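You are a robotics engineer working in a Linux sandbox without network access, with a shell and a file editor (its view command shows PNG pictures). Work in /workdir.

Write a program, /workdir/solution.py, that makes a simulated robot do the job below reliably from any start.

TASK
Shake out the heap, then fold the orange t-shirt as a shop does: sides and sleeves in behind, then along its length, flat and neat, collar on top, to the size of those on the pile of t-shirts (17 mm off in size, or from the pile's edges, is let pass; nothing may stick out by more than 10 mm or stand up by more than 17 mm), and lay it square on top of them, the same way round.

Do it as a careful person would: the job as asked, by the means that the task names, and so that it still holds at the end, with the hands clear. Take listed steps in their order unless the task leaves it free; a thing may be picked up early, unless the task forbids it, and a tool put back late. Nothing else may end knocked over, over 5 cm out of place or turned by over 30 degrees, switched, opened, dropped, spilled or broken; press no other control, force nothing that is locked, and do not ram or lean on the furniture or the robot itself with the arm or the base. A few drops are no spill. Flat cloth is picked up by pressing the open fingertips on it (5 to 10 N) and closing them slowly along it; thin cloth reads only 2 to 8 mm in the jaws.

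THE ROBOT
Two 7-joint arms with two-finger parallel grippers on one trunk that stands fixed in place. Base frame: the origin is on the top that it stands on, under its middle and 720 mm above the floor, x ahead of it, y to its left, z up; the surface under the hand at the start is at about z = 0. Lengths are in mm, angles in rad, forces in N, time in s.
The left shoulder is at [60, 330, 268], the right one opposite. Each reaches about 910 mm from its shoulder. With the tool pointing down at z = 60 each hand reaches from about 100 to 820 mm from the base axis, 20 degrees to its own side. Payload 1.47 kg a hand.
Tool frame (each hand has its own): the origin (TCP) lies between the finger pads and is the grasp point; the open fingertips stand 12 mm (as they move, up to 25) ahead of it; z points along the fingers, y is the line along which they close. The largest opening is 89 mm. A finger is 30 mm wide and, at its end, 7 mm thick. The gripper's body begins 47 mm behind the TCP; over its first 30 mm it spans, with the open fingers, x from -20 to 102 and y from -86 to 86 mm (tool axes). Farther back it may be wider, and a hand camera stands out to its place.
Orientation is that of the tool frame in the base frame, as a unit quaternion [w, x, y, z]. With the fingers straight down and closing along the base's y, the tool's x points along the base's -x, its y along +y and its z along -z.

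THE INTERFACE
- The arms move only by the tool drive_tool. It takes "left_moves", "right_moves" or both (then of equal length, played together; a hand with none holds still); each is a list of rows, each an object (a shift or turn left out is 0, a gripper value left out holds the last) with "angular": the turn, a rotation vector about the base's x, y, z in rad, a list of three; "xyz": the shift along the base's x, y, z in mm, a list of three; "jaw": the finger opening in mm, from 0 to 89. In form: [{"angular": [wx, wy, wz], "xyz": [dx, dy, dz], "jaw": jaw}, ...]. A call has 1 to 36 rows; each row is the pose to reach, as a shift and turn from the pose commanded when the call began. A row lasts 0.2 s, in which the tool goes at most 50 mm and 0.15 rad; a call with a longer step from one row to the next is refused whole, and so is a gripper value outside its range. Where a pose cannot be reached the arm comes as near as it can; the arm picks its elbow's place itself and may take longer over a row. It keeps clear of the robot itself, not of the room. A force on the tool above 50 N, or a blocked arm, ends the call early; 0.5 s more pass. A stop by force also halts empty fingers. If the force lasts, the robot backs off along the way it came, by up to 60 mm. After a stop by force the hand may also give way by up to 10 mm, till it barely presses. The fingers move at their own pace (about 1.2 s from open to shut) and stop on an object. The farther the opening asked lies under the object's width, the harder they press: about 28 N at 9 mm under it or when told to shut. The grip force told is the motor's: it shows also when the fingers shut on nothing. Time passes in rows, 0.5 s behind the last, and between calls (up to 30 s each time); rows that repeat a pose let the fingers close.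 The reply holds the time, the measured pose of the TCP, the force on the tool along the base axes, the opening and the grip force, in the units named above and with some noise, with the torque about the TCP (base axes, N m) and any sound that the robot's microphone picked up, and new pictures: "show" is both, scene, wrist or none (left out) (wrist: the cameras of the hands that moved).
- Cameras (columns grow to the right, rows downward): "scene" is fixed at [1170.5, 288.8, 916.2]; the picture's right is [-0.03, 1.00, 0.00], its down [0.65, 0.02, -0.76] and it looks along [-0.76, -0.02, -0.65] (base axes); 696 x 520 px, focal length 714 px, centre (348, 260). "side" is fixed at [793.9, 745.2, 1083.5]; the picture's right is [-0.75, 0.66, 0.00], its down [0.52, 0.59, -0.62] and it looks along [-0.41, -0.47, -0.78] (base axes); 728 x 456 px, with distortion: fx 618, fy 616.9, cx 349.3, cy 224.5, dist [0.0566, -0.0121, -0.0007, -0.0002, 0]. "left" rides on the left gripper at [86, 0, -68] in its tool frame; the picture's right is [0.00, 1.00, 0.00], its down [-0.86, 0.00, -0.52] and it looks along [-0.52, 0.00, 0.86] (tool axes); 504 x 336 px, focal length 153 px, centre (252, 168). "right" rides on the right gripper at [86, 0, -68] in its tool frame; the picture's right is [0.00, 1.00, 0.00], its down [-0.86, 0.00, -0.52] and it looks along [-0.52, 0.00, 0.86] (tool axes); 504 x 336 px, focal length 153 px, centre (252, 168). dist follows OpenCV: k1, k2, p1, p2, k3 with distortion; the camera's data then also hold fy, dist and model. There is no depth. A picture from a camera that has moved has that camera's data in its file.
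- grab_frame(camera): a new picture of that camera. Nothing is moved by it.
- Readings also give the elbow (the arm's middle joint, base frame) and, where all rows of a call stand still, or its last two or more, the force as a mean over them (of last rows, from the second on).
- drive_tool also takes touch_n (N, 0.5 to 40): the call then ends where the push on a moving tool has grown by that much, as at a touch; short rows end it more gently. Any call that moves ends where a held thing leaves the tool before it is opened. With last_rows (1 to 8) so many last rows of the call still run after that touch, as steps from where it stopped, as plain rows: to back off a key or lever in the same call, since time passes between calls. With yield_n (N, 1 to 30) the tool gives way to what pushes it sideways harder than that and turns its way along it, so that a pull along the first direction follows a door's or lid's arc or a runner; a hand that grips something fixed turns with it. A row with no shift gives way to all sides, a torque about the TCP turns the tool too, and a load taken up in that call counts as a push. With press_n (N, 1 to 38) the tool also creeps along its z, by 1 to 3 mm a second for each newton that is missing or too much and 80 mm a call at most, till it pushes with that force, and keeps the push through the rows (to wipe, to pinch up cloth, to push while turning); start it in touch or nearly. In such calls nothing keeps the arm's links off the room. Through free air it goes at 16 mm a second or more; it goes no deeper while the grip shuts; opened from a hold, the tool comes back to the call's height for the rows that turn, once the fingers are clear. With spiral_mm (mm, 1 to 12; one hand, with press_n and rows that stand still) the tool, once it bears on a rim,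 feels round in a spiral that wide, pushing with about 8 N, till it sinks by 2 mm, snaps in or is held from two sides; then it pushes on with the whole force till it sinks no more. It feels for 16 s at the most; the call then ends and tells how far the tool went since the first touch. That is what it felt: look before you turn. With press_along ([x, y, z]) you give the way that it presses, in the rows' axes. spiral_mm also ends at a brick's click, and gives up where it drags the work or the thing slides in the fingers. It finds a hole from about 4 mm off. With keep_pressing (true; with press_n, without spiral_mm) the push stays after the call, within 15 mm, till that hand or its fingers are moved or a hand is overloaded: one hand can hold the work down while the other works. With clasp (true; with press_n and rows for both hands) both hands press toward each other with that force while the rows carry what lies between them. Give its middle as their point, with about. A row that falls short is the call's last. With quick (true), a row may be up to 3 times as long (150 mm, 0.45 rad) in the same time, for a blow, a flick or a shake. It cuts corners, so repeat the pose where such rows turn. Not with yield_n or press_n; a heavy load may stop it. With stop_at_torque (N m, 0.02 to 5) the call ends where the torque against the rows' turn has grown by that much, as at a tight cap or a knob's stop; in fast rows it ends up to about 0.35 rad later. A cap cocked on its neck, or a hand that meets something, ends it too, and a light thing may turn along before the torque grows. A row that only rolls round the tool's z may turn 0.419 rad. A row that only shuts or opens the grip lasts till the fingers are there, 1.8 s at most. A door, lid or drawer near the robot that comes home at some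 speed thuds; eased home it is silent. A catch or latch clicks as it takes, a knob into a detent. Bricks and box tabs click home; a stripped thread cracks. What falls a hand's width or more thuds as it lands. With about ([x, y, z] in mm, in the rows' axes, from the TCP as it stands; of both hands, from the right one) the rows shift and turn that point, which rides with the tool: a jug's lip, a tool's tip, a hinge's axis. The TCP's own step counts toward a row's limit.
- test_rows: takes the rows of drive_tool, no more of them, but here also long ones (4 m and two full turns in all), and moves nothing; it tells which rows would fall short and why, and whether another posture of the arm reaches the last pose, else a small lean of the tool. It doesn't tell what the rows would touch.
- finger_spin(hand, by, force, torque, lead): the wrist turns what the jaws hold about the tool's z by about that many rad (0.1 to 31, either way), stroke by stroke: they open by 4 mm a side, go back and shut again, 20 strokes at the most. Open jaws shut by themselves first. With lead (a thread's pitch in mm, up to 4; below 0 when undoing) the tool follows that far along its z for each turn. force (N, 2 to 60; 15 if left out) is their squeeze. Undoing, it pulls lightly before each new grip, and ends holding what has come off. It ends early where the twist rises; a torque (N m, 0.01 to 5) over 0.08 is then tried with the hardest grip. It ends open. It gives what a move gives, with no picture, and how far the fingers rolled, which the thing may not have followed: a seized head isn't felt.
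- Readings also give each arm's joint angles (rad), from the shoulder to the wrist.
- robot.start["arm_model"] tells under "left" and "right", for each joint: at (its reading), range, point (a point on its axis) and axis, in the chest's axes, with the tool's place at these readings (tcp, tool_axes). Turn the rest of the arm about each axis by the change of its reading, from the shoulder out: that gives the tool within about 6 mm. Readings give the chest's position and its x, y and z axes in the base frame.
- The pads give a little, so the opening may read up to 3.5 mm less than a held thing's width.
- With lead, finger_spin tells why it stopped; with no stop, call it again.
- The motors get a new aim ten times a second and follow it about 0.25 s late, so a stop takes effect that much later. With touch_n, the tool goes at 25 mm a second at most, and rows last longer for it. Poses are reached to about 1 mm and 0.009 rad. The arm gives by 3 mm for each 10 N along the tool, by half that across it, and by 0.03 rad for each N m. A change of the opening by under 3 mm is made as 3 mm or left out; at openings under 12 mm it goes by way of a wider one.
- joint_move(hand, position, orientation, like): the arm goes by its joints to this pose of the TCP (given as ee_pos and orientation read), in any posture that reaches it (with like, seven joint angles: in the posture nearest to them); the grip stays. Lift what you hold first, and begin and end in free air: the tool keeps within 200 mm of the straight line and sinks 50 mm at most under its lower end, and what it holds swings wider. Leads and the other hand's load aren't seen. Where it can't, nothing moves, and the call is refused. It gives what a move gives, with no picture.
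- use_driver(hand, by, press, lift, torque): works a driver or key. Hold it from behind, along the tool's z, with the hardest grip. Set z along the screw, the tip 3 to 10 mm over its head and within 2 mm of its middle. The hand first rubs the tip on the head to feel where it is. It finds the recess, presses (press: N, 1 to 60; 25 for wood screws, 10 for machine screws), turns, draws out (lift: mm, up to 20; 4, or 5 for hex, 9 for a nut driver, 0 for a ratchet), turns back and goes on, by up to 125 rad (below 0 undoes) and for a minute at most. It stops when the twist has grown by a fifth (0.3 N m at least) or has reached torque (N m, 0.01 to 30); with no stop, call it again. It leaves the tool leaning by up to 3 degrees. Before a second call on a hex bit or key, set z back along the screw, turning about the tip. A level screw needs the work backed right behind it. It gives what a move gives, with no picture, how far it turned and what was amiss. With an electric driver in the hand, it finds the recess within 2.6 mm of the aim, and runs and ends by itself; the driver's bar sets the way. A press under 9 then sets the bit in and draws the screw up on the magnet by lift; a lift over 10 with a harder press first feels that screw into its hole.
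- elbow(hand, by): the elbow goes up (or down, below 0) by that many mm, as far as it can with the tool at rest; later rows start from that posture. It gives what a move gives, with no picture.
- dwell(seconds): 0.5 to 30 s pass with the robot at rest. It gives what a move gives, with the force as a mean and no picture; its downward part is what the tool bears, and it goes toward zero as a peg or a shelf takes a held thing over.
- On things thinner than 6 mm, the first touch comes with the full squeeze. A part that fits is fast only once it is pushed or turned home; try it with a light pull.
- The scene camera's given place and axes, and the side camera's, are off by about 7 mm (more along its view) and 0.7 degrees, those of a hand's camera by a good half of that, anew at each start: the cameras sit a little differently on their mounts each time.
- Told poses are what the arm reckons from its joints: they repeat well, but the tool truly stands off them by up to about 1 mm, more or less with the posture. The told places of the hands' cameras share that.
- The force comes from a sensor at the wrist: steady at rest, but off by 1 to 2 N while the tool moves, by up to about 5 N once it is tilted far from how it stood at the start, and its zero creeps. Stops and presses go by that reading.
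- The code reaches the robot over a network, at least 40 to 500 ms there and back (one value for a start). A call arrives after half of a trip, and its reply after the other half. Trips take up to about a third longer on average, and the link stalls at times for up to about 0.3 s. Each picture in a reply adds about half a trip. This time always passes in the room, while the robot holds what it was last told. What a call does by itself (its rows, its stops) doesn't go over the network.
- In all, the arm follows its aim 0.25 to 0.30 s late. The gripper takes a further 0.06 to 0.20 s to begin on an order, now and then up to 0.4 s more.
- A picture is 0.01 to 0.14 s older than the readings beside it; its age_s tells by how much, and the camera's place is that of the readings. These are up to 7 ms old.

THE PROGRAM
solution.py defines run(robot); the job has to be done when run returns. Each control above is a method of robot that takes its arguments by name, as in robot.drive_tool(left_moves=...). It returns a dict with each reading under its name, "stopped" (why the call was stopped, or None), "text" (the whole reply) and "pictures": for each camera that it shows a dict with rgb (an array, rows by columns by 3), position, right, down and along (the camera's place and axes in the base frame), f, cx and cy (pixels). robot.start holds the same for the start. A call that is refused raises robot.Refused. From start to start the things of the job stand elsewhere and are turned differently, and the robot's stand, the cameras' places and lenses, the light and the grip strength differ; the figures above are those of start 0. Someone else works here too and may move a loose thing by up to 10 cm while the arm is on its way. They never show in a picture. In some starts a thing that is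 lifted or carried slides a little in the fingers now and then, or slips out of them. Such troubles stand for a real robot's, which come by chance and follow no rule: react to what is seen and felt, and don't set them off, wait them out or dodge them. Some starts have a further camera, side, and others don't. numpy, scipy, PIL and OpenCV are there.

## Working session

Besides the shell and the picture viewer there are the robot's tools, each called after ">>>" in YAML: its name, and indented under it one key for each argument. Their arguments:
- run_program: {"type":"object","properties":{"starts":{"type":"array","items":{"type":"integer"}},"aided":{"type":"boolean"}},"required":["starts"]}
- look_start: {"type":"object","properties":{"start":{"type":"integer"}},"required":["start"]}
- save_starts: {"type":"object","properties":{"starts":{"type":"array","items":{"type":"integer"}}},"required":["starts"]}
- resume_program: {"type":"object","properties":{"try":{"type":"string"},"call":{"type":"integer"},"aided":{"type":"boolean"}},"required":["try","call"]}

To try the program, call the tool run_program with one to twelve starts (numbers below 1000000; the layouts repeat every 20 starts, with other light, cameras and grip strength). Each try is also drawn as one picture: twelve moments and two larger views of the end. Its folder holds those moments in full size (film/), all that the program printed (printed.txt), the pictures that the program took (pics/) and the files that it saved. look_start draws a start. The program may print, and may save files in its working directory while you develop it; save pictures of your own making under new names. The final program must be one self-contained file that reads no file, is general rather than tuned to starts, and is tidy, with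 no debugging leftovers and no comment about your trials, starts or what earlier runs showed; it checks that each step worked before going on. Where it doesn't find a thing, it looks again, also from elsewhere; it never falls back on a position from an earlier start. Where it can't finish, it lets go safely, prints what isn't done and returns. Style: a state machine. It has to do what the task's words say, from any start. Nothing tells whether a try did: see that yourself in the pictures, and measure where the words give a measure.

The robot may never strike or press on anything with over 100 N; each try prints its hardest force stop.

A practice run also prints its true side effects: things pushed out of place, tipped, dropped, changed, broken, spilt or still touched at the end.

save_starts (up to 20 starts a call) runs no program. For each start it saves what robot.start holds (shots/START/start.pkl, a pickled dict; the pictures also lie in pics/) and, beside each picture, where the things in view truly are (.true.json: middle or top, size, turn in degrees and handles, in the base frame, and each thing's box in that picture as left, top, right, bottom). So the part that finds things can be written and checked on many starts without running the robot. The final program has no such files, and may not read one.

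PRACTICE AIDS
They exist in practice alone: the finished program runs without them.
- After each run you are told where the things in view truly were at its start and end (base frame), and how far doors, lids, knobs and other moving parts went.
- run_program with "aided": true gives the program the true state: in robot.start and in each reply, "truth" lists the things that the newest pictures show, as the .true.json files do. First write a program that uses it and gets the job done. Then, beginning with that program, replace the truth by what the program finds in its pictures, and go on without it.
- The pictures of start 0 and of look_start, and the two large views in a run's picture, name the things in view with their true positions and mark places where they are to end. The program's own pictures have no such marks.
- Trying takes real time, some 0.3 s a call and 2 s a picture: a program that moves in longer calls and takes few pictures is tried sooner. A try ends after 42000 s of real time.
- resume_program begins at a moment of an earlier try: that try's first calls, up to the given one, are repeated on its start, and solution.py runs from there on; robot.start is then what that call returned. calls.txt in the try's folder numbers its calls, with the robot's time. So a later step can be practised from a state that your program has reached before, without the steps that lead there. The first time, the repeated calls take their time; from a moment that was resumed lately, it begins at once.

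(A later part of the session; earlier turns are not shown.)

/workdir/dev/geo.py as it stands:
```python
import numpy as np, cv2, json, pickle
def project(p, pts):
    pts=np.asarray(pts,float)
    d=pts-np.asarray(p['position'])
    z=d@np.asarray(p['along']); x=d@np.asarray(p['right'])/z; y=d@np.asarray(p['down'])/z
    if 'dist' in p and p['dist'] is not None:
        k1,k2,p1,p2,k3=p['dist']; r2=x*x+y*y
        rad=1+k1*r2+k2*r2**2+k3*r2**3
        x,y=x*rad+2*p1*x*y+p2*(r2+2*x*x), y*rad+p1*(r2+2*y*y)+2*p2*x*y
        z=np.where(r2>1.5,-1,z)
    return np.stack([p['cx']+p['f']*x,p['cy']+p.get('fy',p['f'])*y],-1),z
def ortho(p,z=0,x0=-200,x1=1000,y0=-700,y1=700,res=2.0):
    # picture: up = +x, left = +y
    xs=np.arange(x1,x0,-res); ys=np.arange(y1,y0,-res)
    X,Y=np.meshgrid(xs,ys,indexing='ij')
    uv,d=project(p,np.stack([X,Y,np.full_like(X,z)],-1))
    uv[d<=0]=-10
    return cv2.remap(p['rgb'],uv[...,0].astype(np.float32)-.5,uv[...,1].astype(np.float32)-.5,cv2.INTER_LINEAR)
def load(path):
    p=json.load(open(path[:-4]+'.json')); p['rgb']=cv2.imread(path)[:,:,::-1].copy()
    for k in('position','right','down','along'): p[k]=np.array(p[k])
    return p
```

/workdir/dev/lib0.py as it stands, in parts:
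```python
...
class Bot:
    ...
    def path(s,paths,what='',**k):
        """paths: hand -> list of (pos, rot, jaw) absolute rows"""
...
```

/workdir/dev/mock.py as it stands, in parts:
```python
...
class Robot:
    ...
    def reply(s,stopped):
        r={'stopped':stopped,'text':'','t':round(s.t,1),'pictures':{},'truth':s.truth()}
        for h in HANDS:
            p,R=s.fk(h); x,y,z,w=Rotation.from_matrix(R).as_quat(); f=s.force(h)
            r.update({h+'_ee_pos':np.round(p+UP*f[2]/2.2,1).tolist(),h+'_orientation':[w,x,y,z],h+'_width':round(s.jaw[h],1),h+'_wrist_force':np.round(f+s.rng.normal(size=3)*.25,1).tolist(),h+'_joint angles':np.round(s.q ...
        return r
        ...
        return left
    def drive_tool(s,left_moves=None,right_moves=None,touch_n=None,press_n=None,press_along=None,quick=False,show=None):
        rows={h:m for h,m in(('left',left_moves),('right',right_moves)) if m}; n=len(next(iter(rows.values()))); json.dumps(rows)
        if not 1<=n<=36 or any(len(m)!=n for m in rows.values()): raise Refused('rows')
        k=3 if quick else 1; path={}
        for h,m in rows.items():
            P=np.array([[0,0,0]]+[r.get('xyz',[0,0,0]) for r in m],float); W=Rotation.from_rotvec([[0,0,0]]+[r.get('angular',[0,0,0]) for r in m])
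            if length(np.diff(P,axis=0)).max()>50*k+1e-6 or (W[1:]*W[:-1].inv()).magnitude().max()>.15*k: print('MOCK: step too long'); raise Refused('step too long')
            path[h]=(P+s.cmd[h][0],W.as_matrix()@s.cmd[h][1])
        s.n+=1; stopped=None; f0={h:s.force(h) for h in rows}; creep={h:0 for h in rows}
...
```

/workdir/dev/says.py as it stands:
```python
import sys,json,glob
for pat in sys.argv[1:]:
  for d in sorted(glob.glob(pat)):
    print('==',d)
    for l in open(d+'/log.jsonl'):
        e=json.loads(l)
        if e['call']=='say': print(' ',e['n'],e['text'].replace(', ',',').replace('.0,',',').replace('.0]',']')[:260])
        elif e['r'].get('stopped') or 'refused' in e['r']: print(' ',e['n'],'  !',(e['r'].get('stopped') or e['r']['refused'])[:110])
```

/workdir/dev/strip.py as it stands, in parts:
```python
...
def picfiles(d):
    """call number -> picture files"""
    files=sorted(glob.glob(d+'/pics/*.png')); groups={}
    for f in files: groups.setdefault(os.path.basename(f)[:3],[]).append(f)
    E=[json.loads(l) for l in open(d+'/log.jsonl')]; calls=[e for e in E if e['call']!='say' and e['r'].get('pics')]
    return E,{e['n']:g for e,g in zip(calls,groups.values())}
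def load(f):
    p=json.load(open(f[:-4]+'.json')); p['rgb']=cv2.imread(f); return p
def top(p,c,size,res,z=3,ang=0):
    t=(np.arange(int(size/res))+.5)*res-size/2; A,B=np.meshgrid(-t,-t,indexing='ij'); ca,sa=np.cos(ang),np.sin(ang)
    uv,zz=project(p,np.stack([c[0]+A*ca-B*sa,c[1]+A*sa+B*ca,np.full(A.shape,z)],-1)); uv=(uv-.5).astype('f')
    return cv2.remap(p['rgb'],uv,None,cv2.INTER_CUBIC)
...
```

View /tmp/a.png

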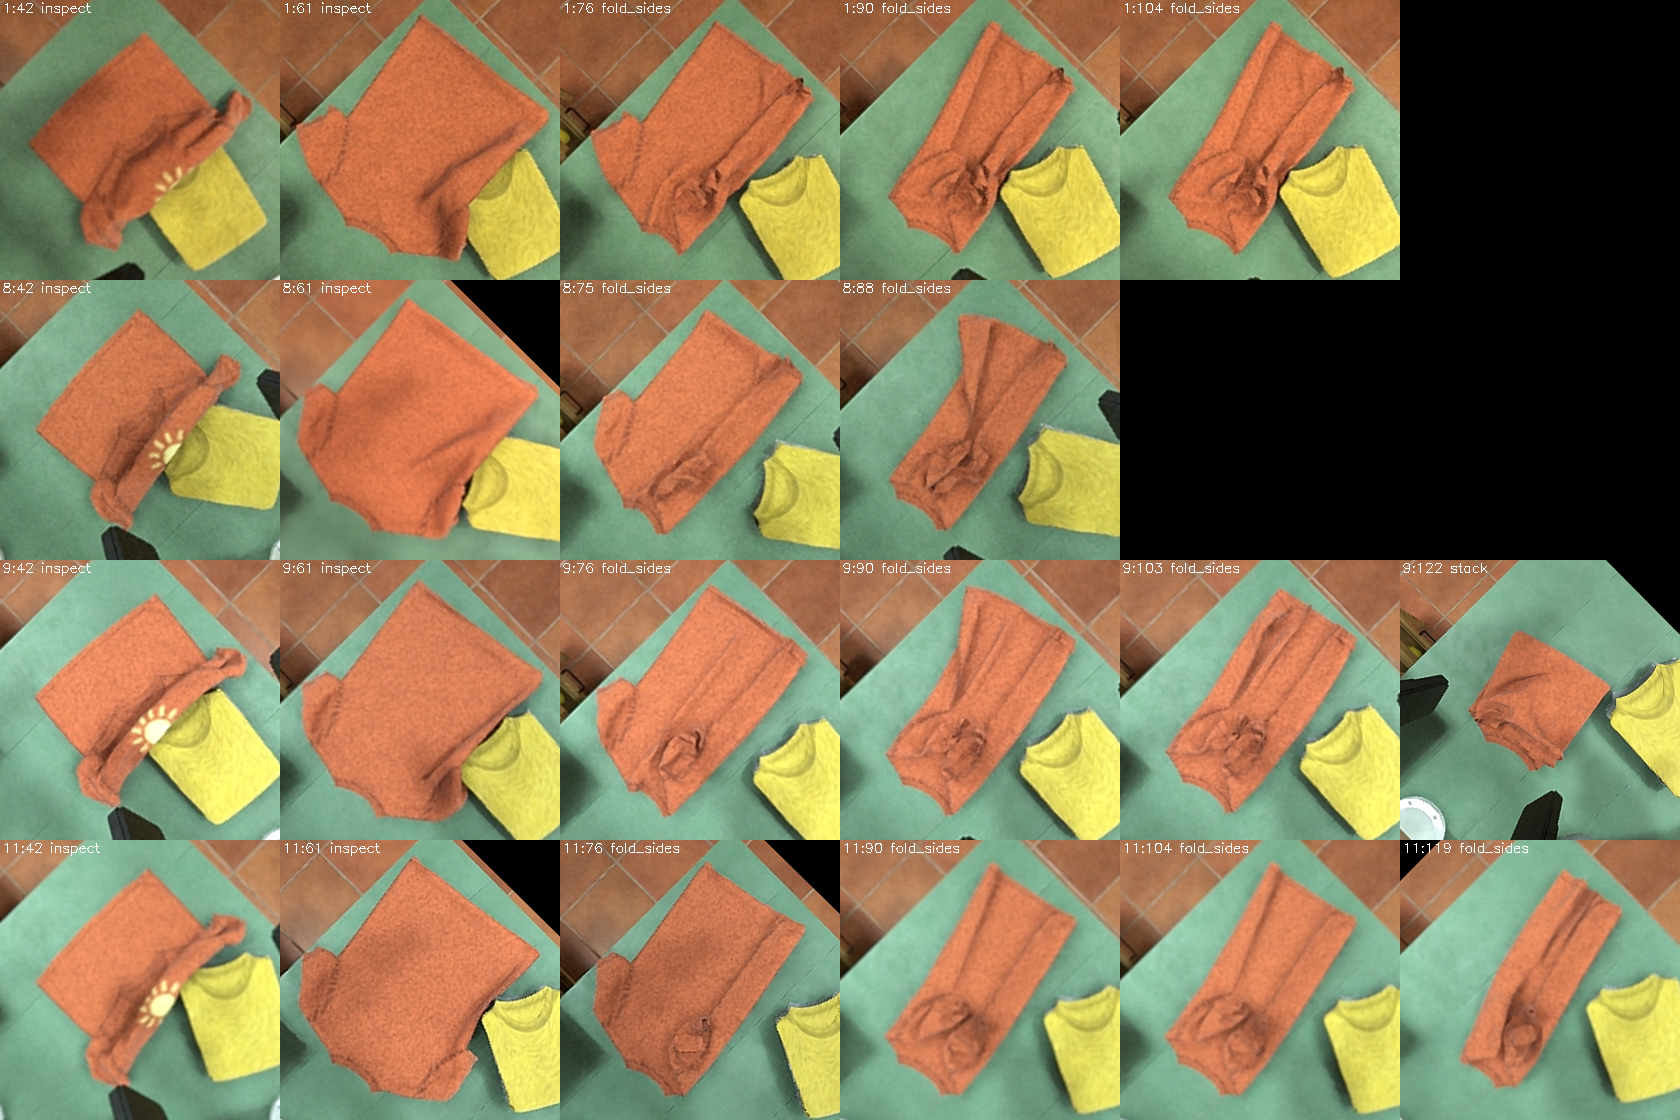

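View /tmp/b.png

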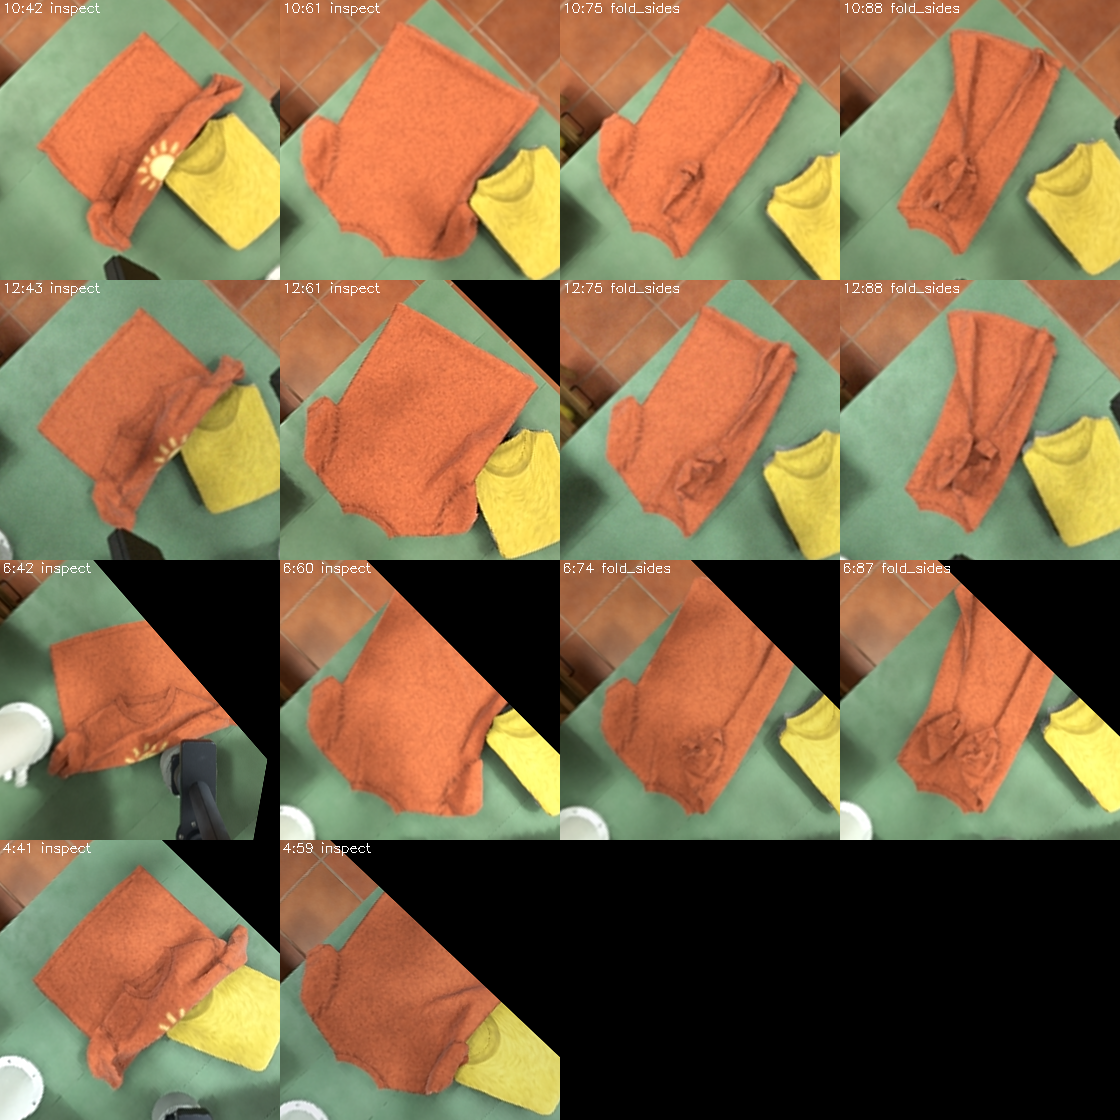

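```bash
cd /workdir; python3 dev/strip.py /tmp/c.png 620 2.2 1:6 runs/007_start{5,13,2,0}; python3 dev/says.py runs/007_start{4,5,13,2,0} | grep -v "square_up.*21[1-9]" | cut -c1-190 | awk '/^==/{n=0} n++<26'; python3 - <<'EOF'
import json
for s,ns in ((9,(56,61,76,90,103,118,122,135)),(11,(61,76,119)),(8,(61,75))):
  for l in open(f'/workdir/runs/007_start{s}/log.jsonl'):
    e=json.loads(l)
    if e['call']!='say' and e['n'] in ns:
        for t in e['r'].get('truth') or []:
            if 'orange' in t['name']: print(s,e['n'],{k:v for k,v in t.items() if k not in('name','box')})
EOF
```

```text
== runs/007_start4
  0 STATE survey t 0.0 real 0
  20 STATE inspect t 38.2 real 129
  23 LOOK area 31331 print 0
  23 STATE shake_out t 41.9 real 145
  23 PLAN 41 14 ('left','right') [3.1,3.1] from [[353,120],[539,46]] to [[113,135],[374,-155]]
  32   ! stopped in row 13 (left hand): the force on the tool changed by as much as was asked; the commanded pose now l
  36 STATE inspect t 87.3 real 2001
  41 LOOK area 93902 print 0
  41 fit_body {'origin': [393.6,187.8],'angle': -134.3,'width': 327.2,'reach': 280.9,'waviness': 35.2}
  41 STATE spread t 93.4 real 2030
  41 PLAN 36 14 ('left','right') [0,3.1] from [[269,262],[474,71]] to [[581,103],[416,-123]]
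  50   ! stopped in row 6 (left hand): the force on the tool changed by as much as was asked; the commanded pose now li
  54 STATE inspect t 158.6 real 3019
  59 LOOK area 130736 print 0
  59 fit_body {'origin': [513.1,-20.3],'angle': 141.7,'width': 316.8,'reach': 410.3,'waviness': 2.8}
  59 STATE fold_sides t 166.5 real 3049
  59 PLAN -71 -329 ('left','right') [3.1,-0.4] from [[399,-109],[186,38]] to [[456,-37],[263,136]]
  59   WHY r pile -71@2/14 p[186,38,24] q[1.2,0.2,0,2.5,0,0.4,-0.8] ; arms -15@11/14
  59 SETBACK fold_sides the hands have no room to take the shirt there
  59 STATE fold_sides t 166.5 real 3050
  59 PLAN -71 -329 ('left','right') [3.1,-0.4] from [[399,-109],[186,38]] to [[456,-37],[263,136]]
  59   WHY r pile -71@2/14 p[186,38,24] q[1.2,0.2,0,2.5,0,0.4,-0.8] ; arms -15@11/14
  59 SETBACK fold_sides the hands have no room to take the shirt there
  59 STATE fold_sides t 166.5 real 3050
  59 PLAN -71 -329 ('left','right') [3.1,-0.4] from [[399,-109],[186,38]] to [[456,-37],[263,136]]
== runs/007_start5
  0 STATE survey t 0.0 real 0
  20 STATE inspect t 36.1 real 123
  24 LOOK area 30805 print 0
  24 STATE shake_out t 42.1 real 149
  24 PLAN 13 7 ('left','right') [3.1,3.1] from [[455,-18],[651,-14]] to [[38,154],[233,-184]]
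  34   ! stopped in row 12 (left hand): the force on the tool changed by as much as was asked; the commanded pose now l
  38 STATE inspect t 89.1 real 2177
  43 LOOK area 87901 print 0
  43 fit_body {'origin': [317.1,115.1],'angle': -148.9,'width': 356.5,'reach': 257.5,'waviness': 21.3}
  43 STATE spread t 96.2 real 2208
  43 PLAN 20 7 ('left','right') [0,2.7] from [[223,220],[356,-25]] to [[580,148],[550,-129]]
  52   ! stopped in row 6 (left hand): the force on the tool changed by as much as was asked; the commanded pose now li
  56 STATE inspect t 147.6 real 2969
  61 LOOK area 139568 print 0
  61 STATE shake_out t 154.9 real 3000
  61 PLAN 13 7 ('left','right') [0,3.1] from [[240,176],[549,-121]] to [[38,154],[233,-184]]
  75 STATE inspect t 194.3 real 3873
  80 LOOK area 81011 print 0
  80 fit_body {'origin': [295.9,-92],'angle': 135,'width': 232.9,'reach': 407.5,'waviness': 9.9}
  80 STATE spread t 202.2 real 3908
  80 PLAN -24 -187 ('left','right') [0,3.5] from [[320,47],[221,-204]] to [[579,144],[551,-125]]
  80   WHY r pile -24@3/33 p[236,-199,28] q[0.5,-0.1,0.4,2.8,-0.4,0.8,-0.4]
  80 SETBACK spread the hands have no room to take the shirt there
  80 STATE inspect t 202.2 real 3912
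  83 LOOK area 80460 print 0
== runs/007_start13
  0 STATE survey t 0.0 real 0
  20 STATE inspect t 37.9 real 140
  24 LOOK area 31774 print 0
  24 STATE shake_out t 45.2 real 167
  24 PLAN 28 14 ('left','right') [0,3.1] from [[465,-192],[595,-340]] to [[130,-39],[518,-80]]
  34   ! stopped in row 13 (left hand): the force on the tool changed by as much as was asked; the commanded pose now l
  38 STATE inspect t 90.4 real 2026
  43 LOOK area 90988 print 0
  43 fit_body {'origin': [328.9,162.7],'angle': -95.4,'width': 350.6,'reach': 270.9,'waviness': 18.4}
  43 STATE spread t 98.9 real 2067
  43 PLAN -1 -19 ('left','right') [-0.4,0] from [[472,104],[193,152]] to [[535,300],[254,270]]
  43   WHY l room -1@29/38 p[555,113,215] q[0.3,0.2,0,1.9,0.3,1,-0.1]
  54   ! stopped in row 5 (right hand): the force on the tool changed by as much as was asked; the commanded pose now l
  58 STATE inspect t 177.5 real 3216
  63 LOOK area 141293 print 0
  63 fit_body {'origin': [396.7,306.5],'angle': -84.4,'width': 326.5,'reach': 419.5,'waviness': 1.3}
  63 STATE fold_sides t 185.2 real 3247
  63 PLAN 32 14 ('left','right') [3.1,0] from [[261,259],[232,-8]] to [[351,268],[431,12]]
  72 STATE fold_sides t 217.7 real 3943
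  77 LOOK area 104267 print 0
  77 fit_body {'origin': [380.9,310.9],'angle': -81.6,'width': 326.5,'reach': 421.9,'waviness': 1.0}
  77 PLAN 7 4 ('left',) [0] from [[612,45]] to [[424,18]]
  77 SETBACK fold_sides the arms have no clear way
  77 STATE fold_sides t 224.5 real 3970
  80 LOOK area 104159 print 0
== runs/007_start2
  0 STATE survey t 0.0 real 0
  20 STATE inspect t 34.4 real 121
  23 LOOK area 31214 print 0
  23 STATE shake_out t 38.1 real 137
  23 PLAN 1 -9 ('left','right') [0,-0.7] from [[735,346],[602,198]] to [[462,109],[657,-229]]
  23   WHY l room 1@0/30 p[734,346,155] q[-0,0.8,0,1.1,0,1.2,-1.3]
  33   ! stopped in row 14 (left hand): the force on the tool changed by as much as was asked; the commanded pose now l
  37 STATE inspect t 82.5 real 1897
  42 LOOK area 88020 print 0
  42 fit_body {'origin': [374.8,-191.7],'angle': 29,'width': 337.3,'reach': 260.9,'waviness': 16.5}
  42 STATE spread t 90.2 real 1929
  42 PLAN 21 7 ('left','right') [3.5,0] from [[325,-61],[483,-298]] to [[521,60],[238,30]]
  52   ! stopped in row 7 (right hand): the force on the tool changed by as much as was asked; the commanded pose now l
  56 STATE inspect t 148.5 real 2774
  61 LOOK area 142929 print 0
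  61 fit_body {'origin': [371.2,61.9],'angle': -83.2,'width': 323.1,'reach': 434.5,'waviness': 0.7}
  61 STATE fold_sides t 157.3 real 2808
  61 PLAN 38 15 ('left',) [0] from [[587,-223]] to [[416,-243]]
  74 LOOK area 115211 print 0
  74 PLAN 3 1 ('left',) [0] from [[511,44]] to [[427,34]]
  74   WHY l pile 3@4/13 p[511,44,24] q[0.6,0.5,0,2,-0,0.6,-0.9]
  80 SETBACK fold_sides the fingers did not catch the cloth
  81 STATE fold_sides t 199.9 real 3336
  81 PLAN 3 0 ('left','right') [0,0] from [[498,43],[526,-246]] to [[440,36],[480,-252]]
  81   WHY l pile 3@2/13 p[514,45,24] q[0.6,0.5,0,2,-0,0.7,-0.9]
== runs/007_start0
  0 STATE survey t 0.0 real 0
  20 STATE inspect t 31.4 real 116
  23 LOOK area 31282 print 0
  23 STATE shake_out t 34.6 real 129
  23 PLAN 16 8 ('left','right') [0,3.1] from [[501,356],[342,243]] to [[220,75],[610,75]]
  34   ! stopped in row 11 (right hand): the force on the tool changed by as much as was asked; the commanded pose now 
  38 STATE inspect t 84.4 real 2287
  43 LOOK area 92560 print 0
  43 fit_body {'origin': [430.1,325],'angle': -87.6,'width': 317.4,'reach': 284.9,'waviness': 6.0}
  43 STATE spread t 91.6 real 2317
  43 PLAN 18 6 ('left','right') [0,0.4] from [[291,287],[568,299]] to [[581,334],[581,56]]
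  54   ! stopped in row 6 (right hand): the force on the tool changed by as much as was asked; the commanded pose now l
  57   ! stopped in row 8 (left hand): the arm was blocked; the commanded pose is now the measured one
  57 SETBACK spread a hand was stopped (stopped in row 8 (left hand): the arm was blocked; the commanded pose is now the measured one)
  58   ! stopped in row 2 (left hand): the arm was blocked (upper arm on something outside); the commanded pose is now 
  59 STATE inspect t 151.3 real 3267
  64 LOOK area 34024 print 0
  64 STATE shake_out t 157.5 real 3304
  64 PLAN 12 7 ('left','right') [0,3.1] from [[169,352],[244,35]] to [[220,75],[610,75]]
  77 STATE inspect t 195.0 real 4299
  82 LOOK area 97873 print 0
  82 fit_body {'origin': [416,339.7],'angle': -90.9,'width': 320.6,'reach': 290.9,'waviness': 1.3}
  82 STATE spread t 203.8 real 4336
  82 PLAN 7 -3 ('left','right') [3.5,0] from [[555,311],[275,311]] to [[149,291],[207,17]]
  92   ! stopped in row 6 (left hand): the force on the tool changed by as much as was asked; the commanded pose now li
9 56 {'centre': [393.0, 37.0, 8.0], 'corners': [[352.0, 251.0, 12.0], [181.0, -12.0, 10.0], [475.0, -218.0, 5.0], [665.0, 35.0, 2.0]], 'top_z': 53.0, 'own_corners': [[665.0, 35.0, 2.0], [466.0, -216.0, 2.0], [247.0, -46.0, 1.0], [427.0, 233.0, 1.0]], 'lies_open': 0.88, 'neck': [229.0, 145.0, 2.0]}
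9 61 {'centre': [393.0, 37.0, 8.0], 'corners': [[352.0, 251.0, 12.0], [181.0, -12.0, 10.0], [475.0, -218.0, 5.0], [665.0, 35.0, 2.0]], 'top_z': 53.0, 'own_corners': [[665.0, 35.0, 2.0], [466.0, -216.0, 2.0], [247.0, -46.0, 1.0], [427.0, 233.0, 1.0]], 'lies_open': 0.88, 'neck': [229.0, 145.0, 2.0]}
9 76 {'centre': [416.0, 64.0, 7.0], 'corners': [[455.0, 261.0, 8.0], [198.0, 127.0, 2.0], [525.0, -163.0, 5.0], [670.0, 40.0, 2.0]], 'top_z': 35.0, 'own_corners': [[670.0, 40.0, 2.0], [547.0, -128.0, 21.0], [345.0, 63.0, 20.0], [428.0, 233.0, 1.0]], 'lies_open': 0.69, 'neck': [241.0, 160.0, 2.0]}
9 90 {'centre': [396.0, 36.0, 7.0], 'corners': [[304.0, 216.0, 10.0], [180.0, 96.0, 2.0], [533.0, -165.0, 5.0], [644.0, 60.0, 2.0]], 'top_z': 35.0, 'own_corners': [[644.0, 60.0, 2.0], [552.0, -129.0, 21.0], [321.0, 30.0, 15.0], [339.0, 95.0, 19.0]], 'lies_open': 0.58, 'neck': [223.0, 132.0, 2.0]}
9 103 {'centre': [395.0, 33.0, 7.0], 'corners': [[304.0, 216.0, 10.0], [180.0, 96.0, 2.0], [532.0, -166.0, 5.0], [630.0, -12.0, 4.0]], 'top_z': 34.0, 'own_corners': [[595.0, -34.0, 9.0], [551.0, -130.0, 21.0], [322.0, 31.0, 15.0], [340.0, 95.0, 19.0]], 'lies_open': 0.56, 'neck': [223.0, 132.0, 2.0]}
9 118 {'centre': [321.0, 80.0, 13.0], 'corners': [[298.0, 220.0, 8.0], [174.0, 98.0, 2.0], [343.0, -57.0, 14.0], [449.0, 113.0, 15.0]], 'top_z': 46.0, 'own_corners': [[265.0, 175.0, 7.0], [210.0, 88.0, 18.0], [302.0, 43.0, 15.0], [327.0, 100.0, 20.0]], 'lies_open': 0.3, 'neck': [216.0, 134.0, 2.0]}
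9 122 {'centre': [321.0, 80.0, 13.0], 'corners': [[298.0, 220.0, 8.0], [174.0, 98.0, 2.0], [343.0, -57.0, 14.0], [449.0, 113.0, 15.0]], 'top_z': 46.0, 'own_corners': [[265.0, 175.0, 7.0], [210.0, 88.0, 18.0], [302.0, 43.0, 15.0], [327.0, 100.0, 20.0]], 'lies_open': 0.3, 'neck': [216.0, 134.0, 2.0]}
9 135 {'centre': [263.0, -185.0, 60.0], 'corners': [[138.0, -160.0, 55.0], [263.0, -314.0, 80.0], [383.0, -151.0, 46.0], [303.0, -56.0, 61.0]], 'top_z': 93.0, 'own_corners': [[279.0, -84.0, 45.0], [338.0, -184.0, 61.0], [295.0, -213.0, 68.0], [266.0, -143.0, 56.0]], 'lies_open': 0.26, 'neck': [338.0, -117.0, 43.0]}
11 61 {'centre': [379.0, 51.0, 6.0], 'corners': [[349.0, 275.0, 12.0], [163.0, -15.0, 17.0], [453.0, -207.0, 2.0], [650.0, 50.0, 3.0]], 'top_z': 34.0, 'own_corners': [[650.0, 50.0, 3.0], [453.0, -207.0, 2.0], [218.0, -29.0, 9.0], [414.0, 241.0, 1.0]], 'lies_open': 0.9, 'neck': [216.0, 165.0, 2.0]}
11 76 {'centre': [396.0, 74.0, 6.0], 'corners': [[351.0, 277.0, 11.0], [181.0, 100.0, 4.0], [511.0, -147.0, 4.0], [653.0, 53.0, 2.0]], 'top_z': 50.0, 'own_corners': [[653.0, 53.0, 2.0], [531.0, -106.0, 19.0], [282.0, 66.0, 26.0], [414.0, 241.0, 1.0]], 'lies_open': 0.73, 'neck': [219.0, 168.0, 2.0]}
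11 119 {'centre': [368.0, 25.0, 10.0], 'corners': [[221.0, 170.0, 8.0], [168.0, 57.0, 10.0], [523.0, -150.0, 14.0], [595.0, -36.0, 13.0]], 'top_z': 47.0, 'own_corners': [[567.0, -71.0, 7.0], [531.0, -112.0, 20.0], [270.0, 23.0, 32.0], [316.0, 74.0, 21.0]], 'lies_open': 0.43, 'neck': [203.0, 138.0, 2.0]}
8 61 {'centre': [394.0, 44.0, 8.0], 'corners': [[367.0, 266.0, 9.0], [178.0, -12.0, 13.0], [477.0, -217.0, 2.0], [650.0, 34.0, 2.0]], 'top_z': 48.0, 'own_corners': [[645.0, 43.0, 2.0], [467.0, -209.0, 2.0], [245.0, -29.0, 11.0], [424.0, 222.0, 1.0]], 'lies_open': 0.86, 'neck': [232.0, 157.0, 2.0]}
8 75 {'centre': [413.0, 64.0, 7.0], 'corners': [[372.0, 264.0, 9.0], [201.0, 140.0, 2.0], [511.0, -154.0, 9.0], [651.0, 27.0, 3.0]], 'top_z': 42.0, 'own_corners': [[643.0, 32.0, 2.0], [543.0, -123.0, 28.0], [305.0, 67.0, 14.0], [428.0, 217.0, 1.0]], 'lies_open': 0.67, 'neck': [246.0, 171.0, 2.0]}
```

View /tmp/c.png

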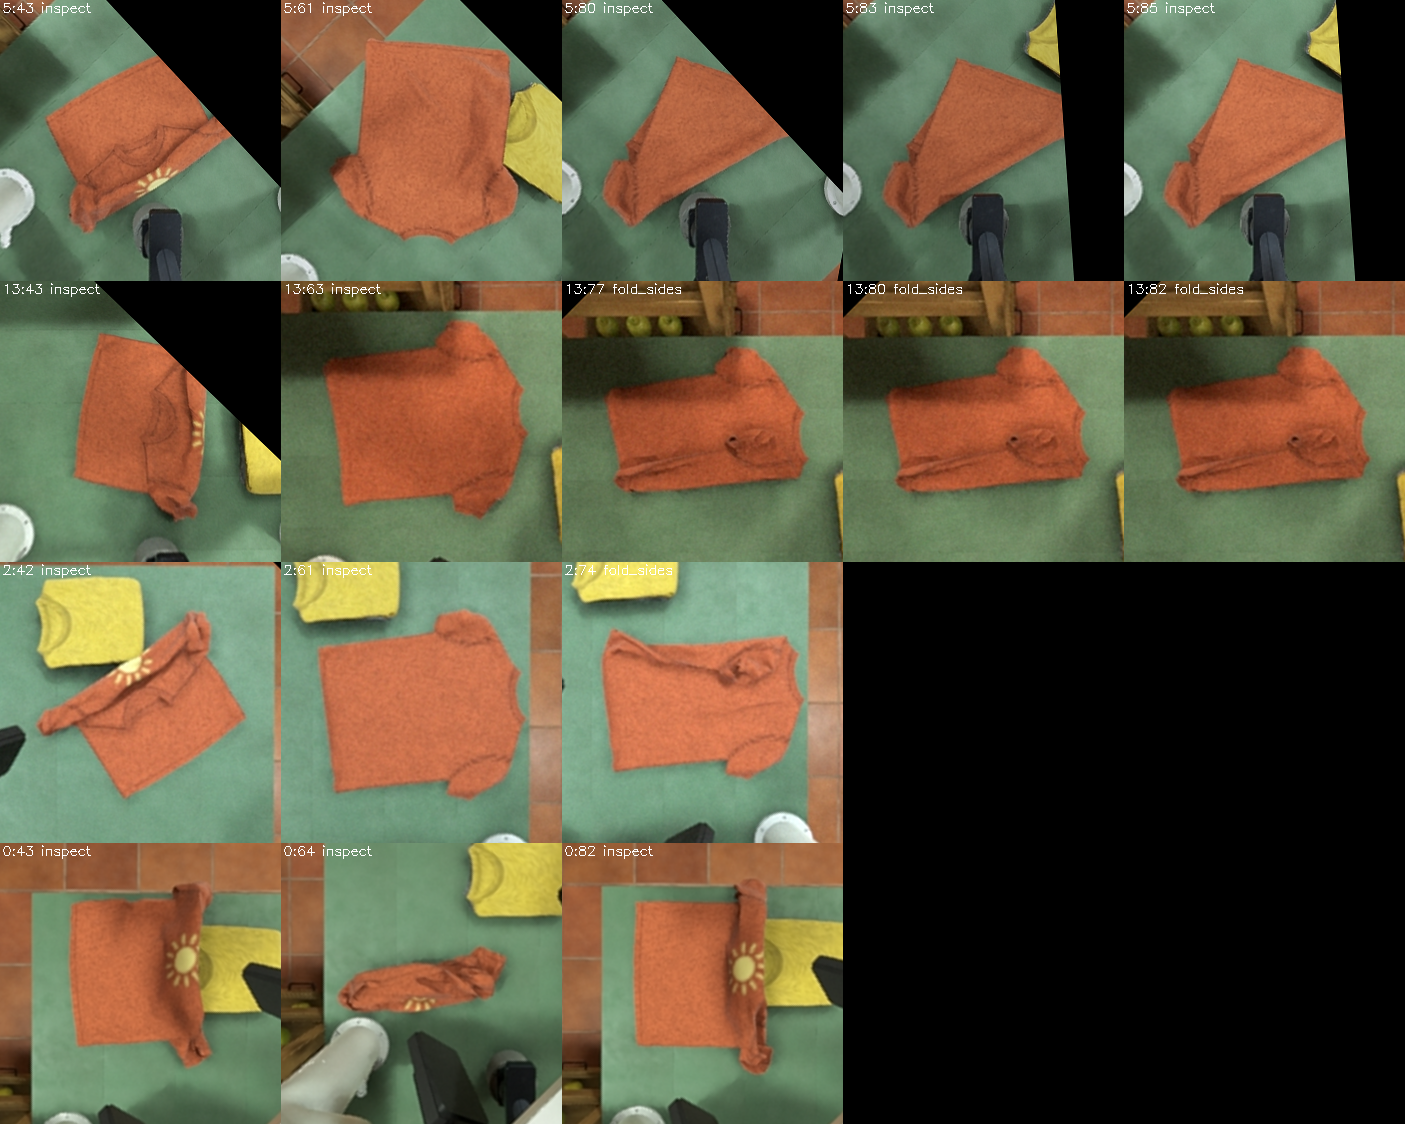

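```bash
cd /workdir; cat > /tmp/z.py <<'EOF'
import sys; sys.path.insert(0,'dev')
from strip import *
ims=[]
for s,n,c,a in ((9,61,(380,200),140),(9,76,(330,70),145),(11,61,(240,20),143),(11,76,(310,80),144),(13,63,(250,30),-84),(13,77,(390,20),-84),(2,61,(550,-220),-83),(2,74,(450,-230),-83)):
    d=f'runs/007_start{s}'; E,F=picfiles(d)
    im=top(load(F[n-1][0]),c,260,.65,8,np.radians(a)); cv2.putText(im,f'{s}:{n}',(3,14),0,.5,(255,255,255)); ims.append(im)
cv2.imwrite('/tmp/a.png',np.vstack([np.hstack(ims[0::2]),np.hstack(ims[1::2])]))
ims=[]
for s,ns in((1,(69,70,71)),(11,(69,70,71)),(13,(70,71,72))):
    d=f'runs/007_start{s}'; E,F=picfiles(d); row=[]
    for n in ns:
        row.append(cv2.resize(cv2.imread(F[n][0]),(560,400)) if n in F else np.zeros((400,560,3),'u1'))
    ims.append(np.hstack(row))
cv2.imwrite('/tmp/b.png',np.vstack(ims))
for s in (9,11):
  for e in picfiles(f'runs/007_start{s}')[0]:
    if e['call']=='drive_tool' and 60<e['n']<115:
        r=e['r']; t=[t for t in r.get('truth',[]) if 'orange' in t['name']]
        print(s,e['n'],round(r['t']),round(e['real']),[(h[0],np.round(r[h+'_ee_pos']).tolist(),r[h+'_width'],round(r[h+'_wrist_force'][2])) for h in('left','right') if h+'_moves' in e['args']],t and t[0]['top_z'])
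EOF
python3 /tmp/z.py
```

```text
9 66 147 2805 [('l', [219.0, -56.0, 154.0], 35.6, 0), ('r', [442.0, -192.0, 155.0], 36.0, 0)] 53.0
9 67 149 2848 [('l', [219.0, -57.0, 29.0], 36.0, 9), ('r', [444.0, -191.0, 27.0], 36.4, 4)] 46.0
9 68 150 2908 [('r', [444.0, -191.0, 27.0], 36.4, 6)] 46.0
9 69 153 3037 [('l', [228.0, -42.0, 47.0], 3.2, 0), ('r', [451.0, -181.0, 45.0], 2.9, 0)] 48.0
9 70 158 3198 [('l', [346.0, 93.0, 33.0], 3.2, 2), ('r', [517.0, -102.0, 33.0], 2.9, 0)] 37.0
9 71 162 3291 [('l', [353.0, 105.0, 163.0], 28.4, 0), ('r', [527.0, -94.0, 163.0], 27.7, 0)] 35.0
9 74 168 3308 [('l', [424.0, 260.0, 469.0], 88.9, 0), ('r', [310.0, -44.0, 385.0], 88.9, 1)] 35.0
9 80 176 3337 [('r', [447.0, 250.0, 155.0], 35.6, 0)] 35.0
9 81 178 3371 [('r', [449.0, 252.0, 28.0], 36.0, 4)] 35.0
9 82 180 3404 [('r', [449.0, 252.0, 28.0], 36.0, 6)] 35.0
9 83 182 3495 [('r', [440.0, 237.0, 44.0], 2.9, 0)] 38.0
9 84 185 3590 [('r', [327.0, 79.0, 34.0], 2.9, 3)] 34.0
9 85 189 3690 [('r', [320.0, 70.0, 162.0], 27.7, 1)] 35.0
9 88 195 3710 [('r', [335.0, -48.0, 403.0], 88.9, 1)] 35.0
9 94 205 3752 [('l', [638.0, 50.0, 155.0], 36.4, 0)] 35.0
9 95 207 3785 [('l', [639.0, 49.0, 28.0], 36.4, 5)] 34.0
9 96 210 3855 [('l', [628.0, 37.0, 46.0], 2.9, 0)] 34.0
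9 97 213 3939 [('l', [583.0, -30.0, 32.0], 2.9, 0)] 34.0
9 98 217 3996 [('l', [575.0, -40.0, 163.0], 28.1, -1)] 34.0
9 101 223 4015 [('l', [424.0, 259.0, 469.0], 88.9, 0)] 34.0
9 108 236 4066 [('l', [621.0, -16.0, 157.0], 41.8, 0), ('r', [535.0, -153.0, 157.0], 41.8, 1)] 34.0
9 109 238 4097 [('l', [622.0, -18.0, 29.0], 41.8, 3), ('r', [536.0, -153.0, 28.0], 41.8, 4)] 34.0
9 110 240 4129 [('l', [624.0, -18.0, 28.0], 42.1, 5), ('r', [537.0, -153.0, 28.0], 42.1, 6)] 34.0
9 111 242 4222 [('l', [605.0, -6.0, 47.0], 4.0, -1), ('r', [520.0, -144.0, 48.0], 4.0, 1)] 42.0
9 112 247 4385 [('l', [300.0, 187.0, 47.0], 4.3, 0), ('r', [205.0, 56.0, 44.0], 3.6, 1)] 46.0
9 113 250 4474 [('l', [280.0, 199.0, 174.0], 30.2, 0), ('r', [191.0, 64.0, 174.0], 29.5, 0)] 46.0
11 66 168 2790 [('l', [194.0, -46.0, 155.0], 36.3, 0), ('r', [433.0, -183.0, 155.0], 35.5, 0)] 34.0
11 67 171 2838 [('l', [195.0, -47.0, 28.0], 36.7, 8), ('r', [434.0, -184.0, 27.0], 35.9, 4)] 34.0
11 68 172 2896 [('r', [435.0, -183.0, 26.0], 35.9, 6)] 34.0
11 69 175 3010 [('l', [204.0, -32.0, 46.0], 3.1, 0), ('r', [442.0, -172.0, 45.0], 3.1, 0)] 40.0
11 70 179 3148 [('l', [310.0, 107.0, 33.0], 3.1, 0), ('r', [507.0, -87.0, 33.0], 3.1, 0)] 50.0
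11 71 183 3224 [('l', [318.0, 118.0, 164.0], 28.1, 0), ('r', [514.0, -78.0, 164.0], 28.1, 0)] 50.0
11 74 190 3245 [('l', [293.0, 143.0, 385.0], 88.9, 0), ('r', [423.0, -259.0, 469.0], 88.5, 0)] 50.0
11 80 200 3281 [('r', [447.0, 257.0, 155.0], 35.5, 0)] 50.0
11 81 203 3318 [('r', [449.0, 260.0, 28.0], 35.9, 4)] 50.0
11 82 204 3360 [('r', [449.0, 260.0, 28.0], 35.9, 7)] 50.0
11 83 207 3460 [('r', [439.0, 246.0, 45.0], 3.1, 0)] 50.0
11 84 210 3560 [('r', [324.0, 84.0, 32.0], 3.1, 0)] 49.0
11 85 213 3666 [('r', [315.0, 75.0, 163.0], 28.1, 0)] 48.0
11 88 220 3685 [('r', [315.0, -38.0, 407.0], 88.5, 0)] 48.0
11 94 231 3727 [('l', [623.0, 65.0, 155.0], 35.9, 0)] 48.0
11 95 234 3755 [('l', [623.0, 64.0, 25.0], 35.9, 1)] 48.0
11 96 235 3786 [('l', [624.0, 64.0, 25.0], 36.3, 9)] 48.0
11 97 238 3836 [('l', [613.0, 52.0, 42.0], 0.0, 0)] 48.0
11 98 241 3880 [('l', [623.0, 64.0, 155.0], 35.9, 0)] 48.0
11 99 242 3883 [('l', [623.0, 65.0, 184.0], 35.9, 0)] 48.0
11 102 249 3904 [('l', [424.0, 260.0, 469.0], 88.9, 0)] 48.0
11 109 261 3948 [('l', [306.0, 208.0, 155.0], 35.9, 0), ('r', [590.0, 36.0, 155.0], 35.5, 0)] 48.0
11 110 264 3979 [('l', [307.0, 207.0, 28.0], 36.3, 9), ('r', [590.0, 36.0, 28.0], 35.9, 5)] 48.0
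11 111 265 4009 [('r', [590.0, 37.0, 28.0], 35.9, 7)] 48.0
11 112 268 4095 [('l', [298.0, 194.0, 46.0], 3.5, 0), ('r', [581.0, 21.0, 45.0], 4.3, 0)] 48.0
11 113 272 4267 [('l', [254.0, 94.0, 33.0], 3.5, 2), ('r', [540.0, -55.0, 32.0], 4.3, 1)] 48.0
11 114 276 4362 [('l', [247.0, 83.0, 163.0], 27.7, 0), ('r', [532.0, -67.0, 163.0], 28.5, 0)] 47.0
```

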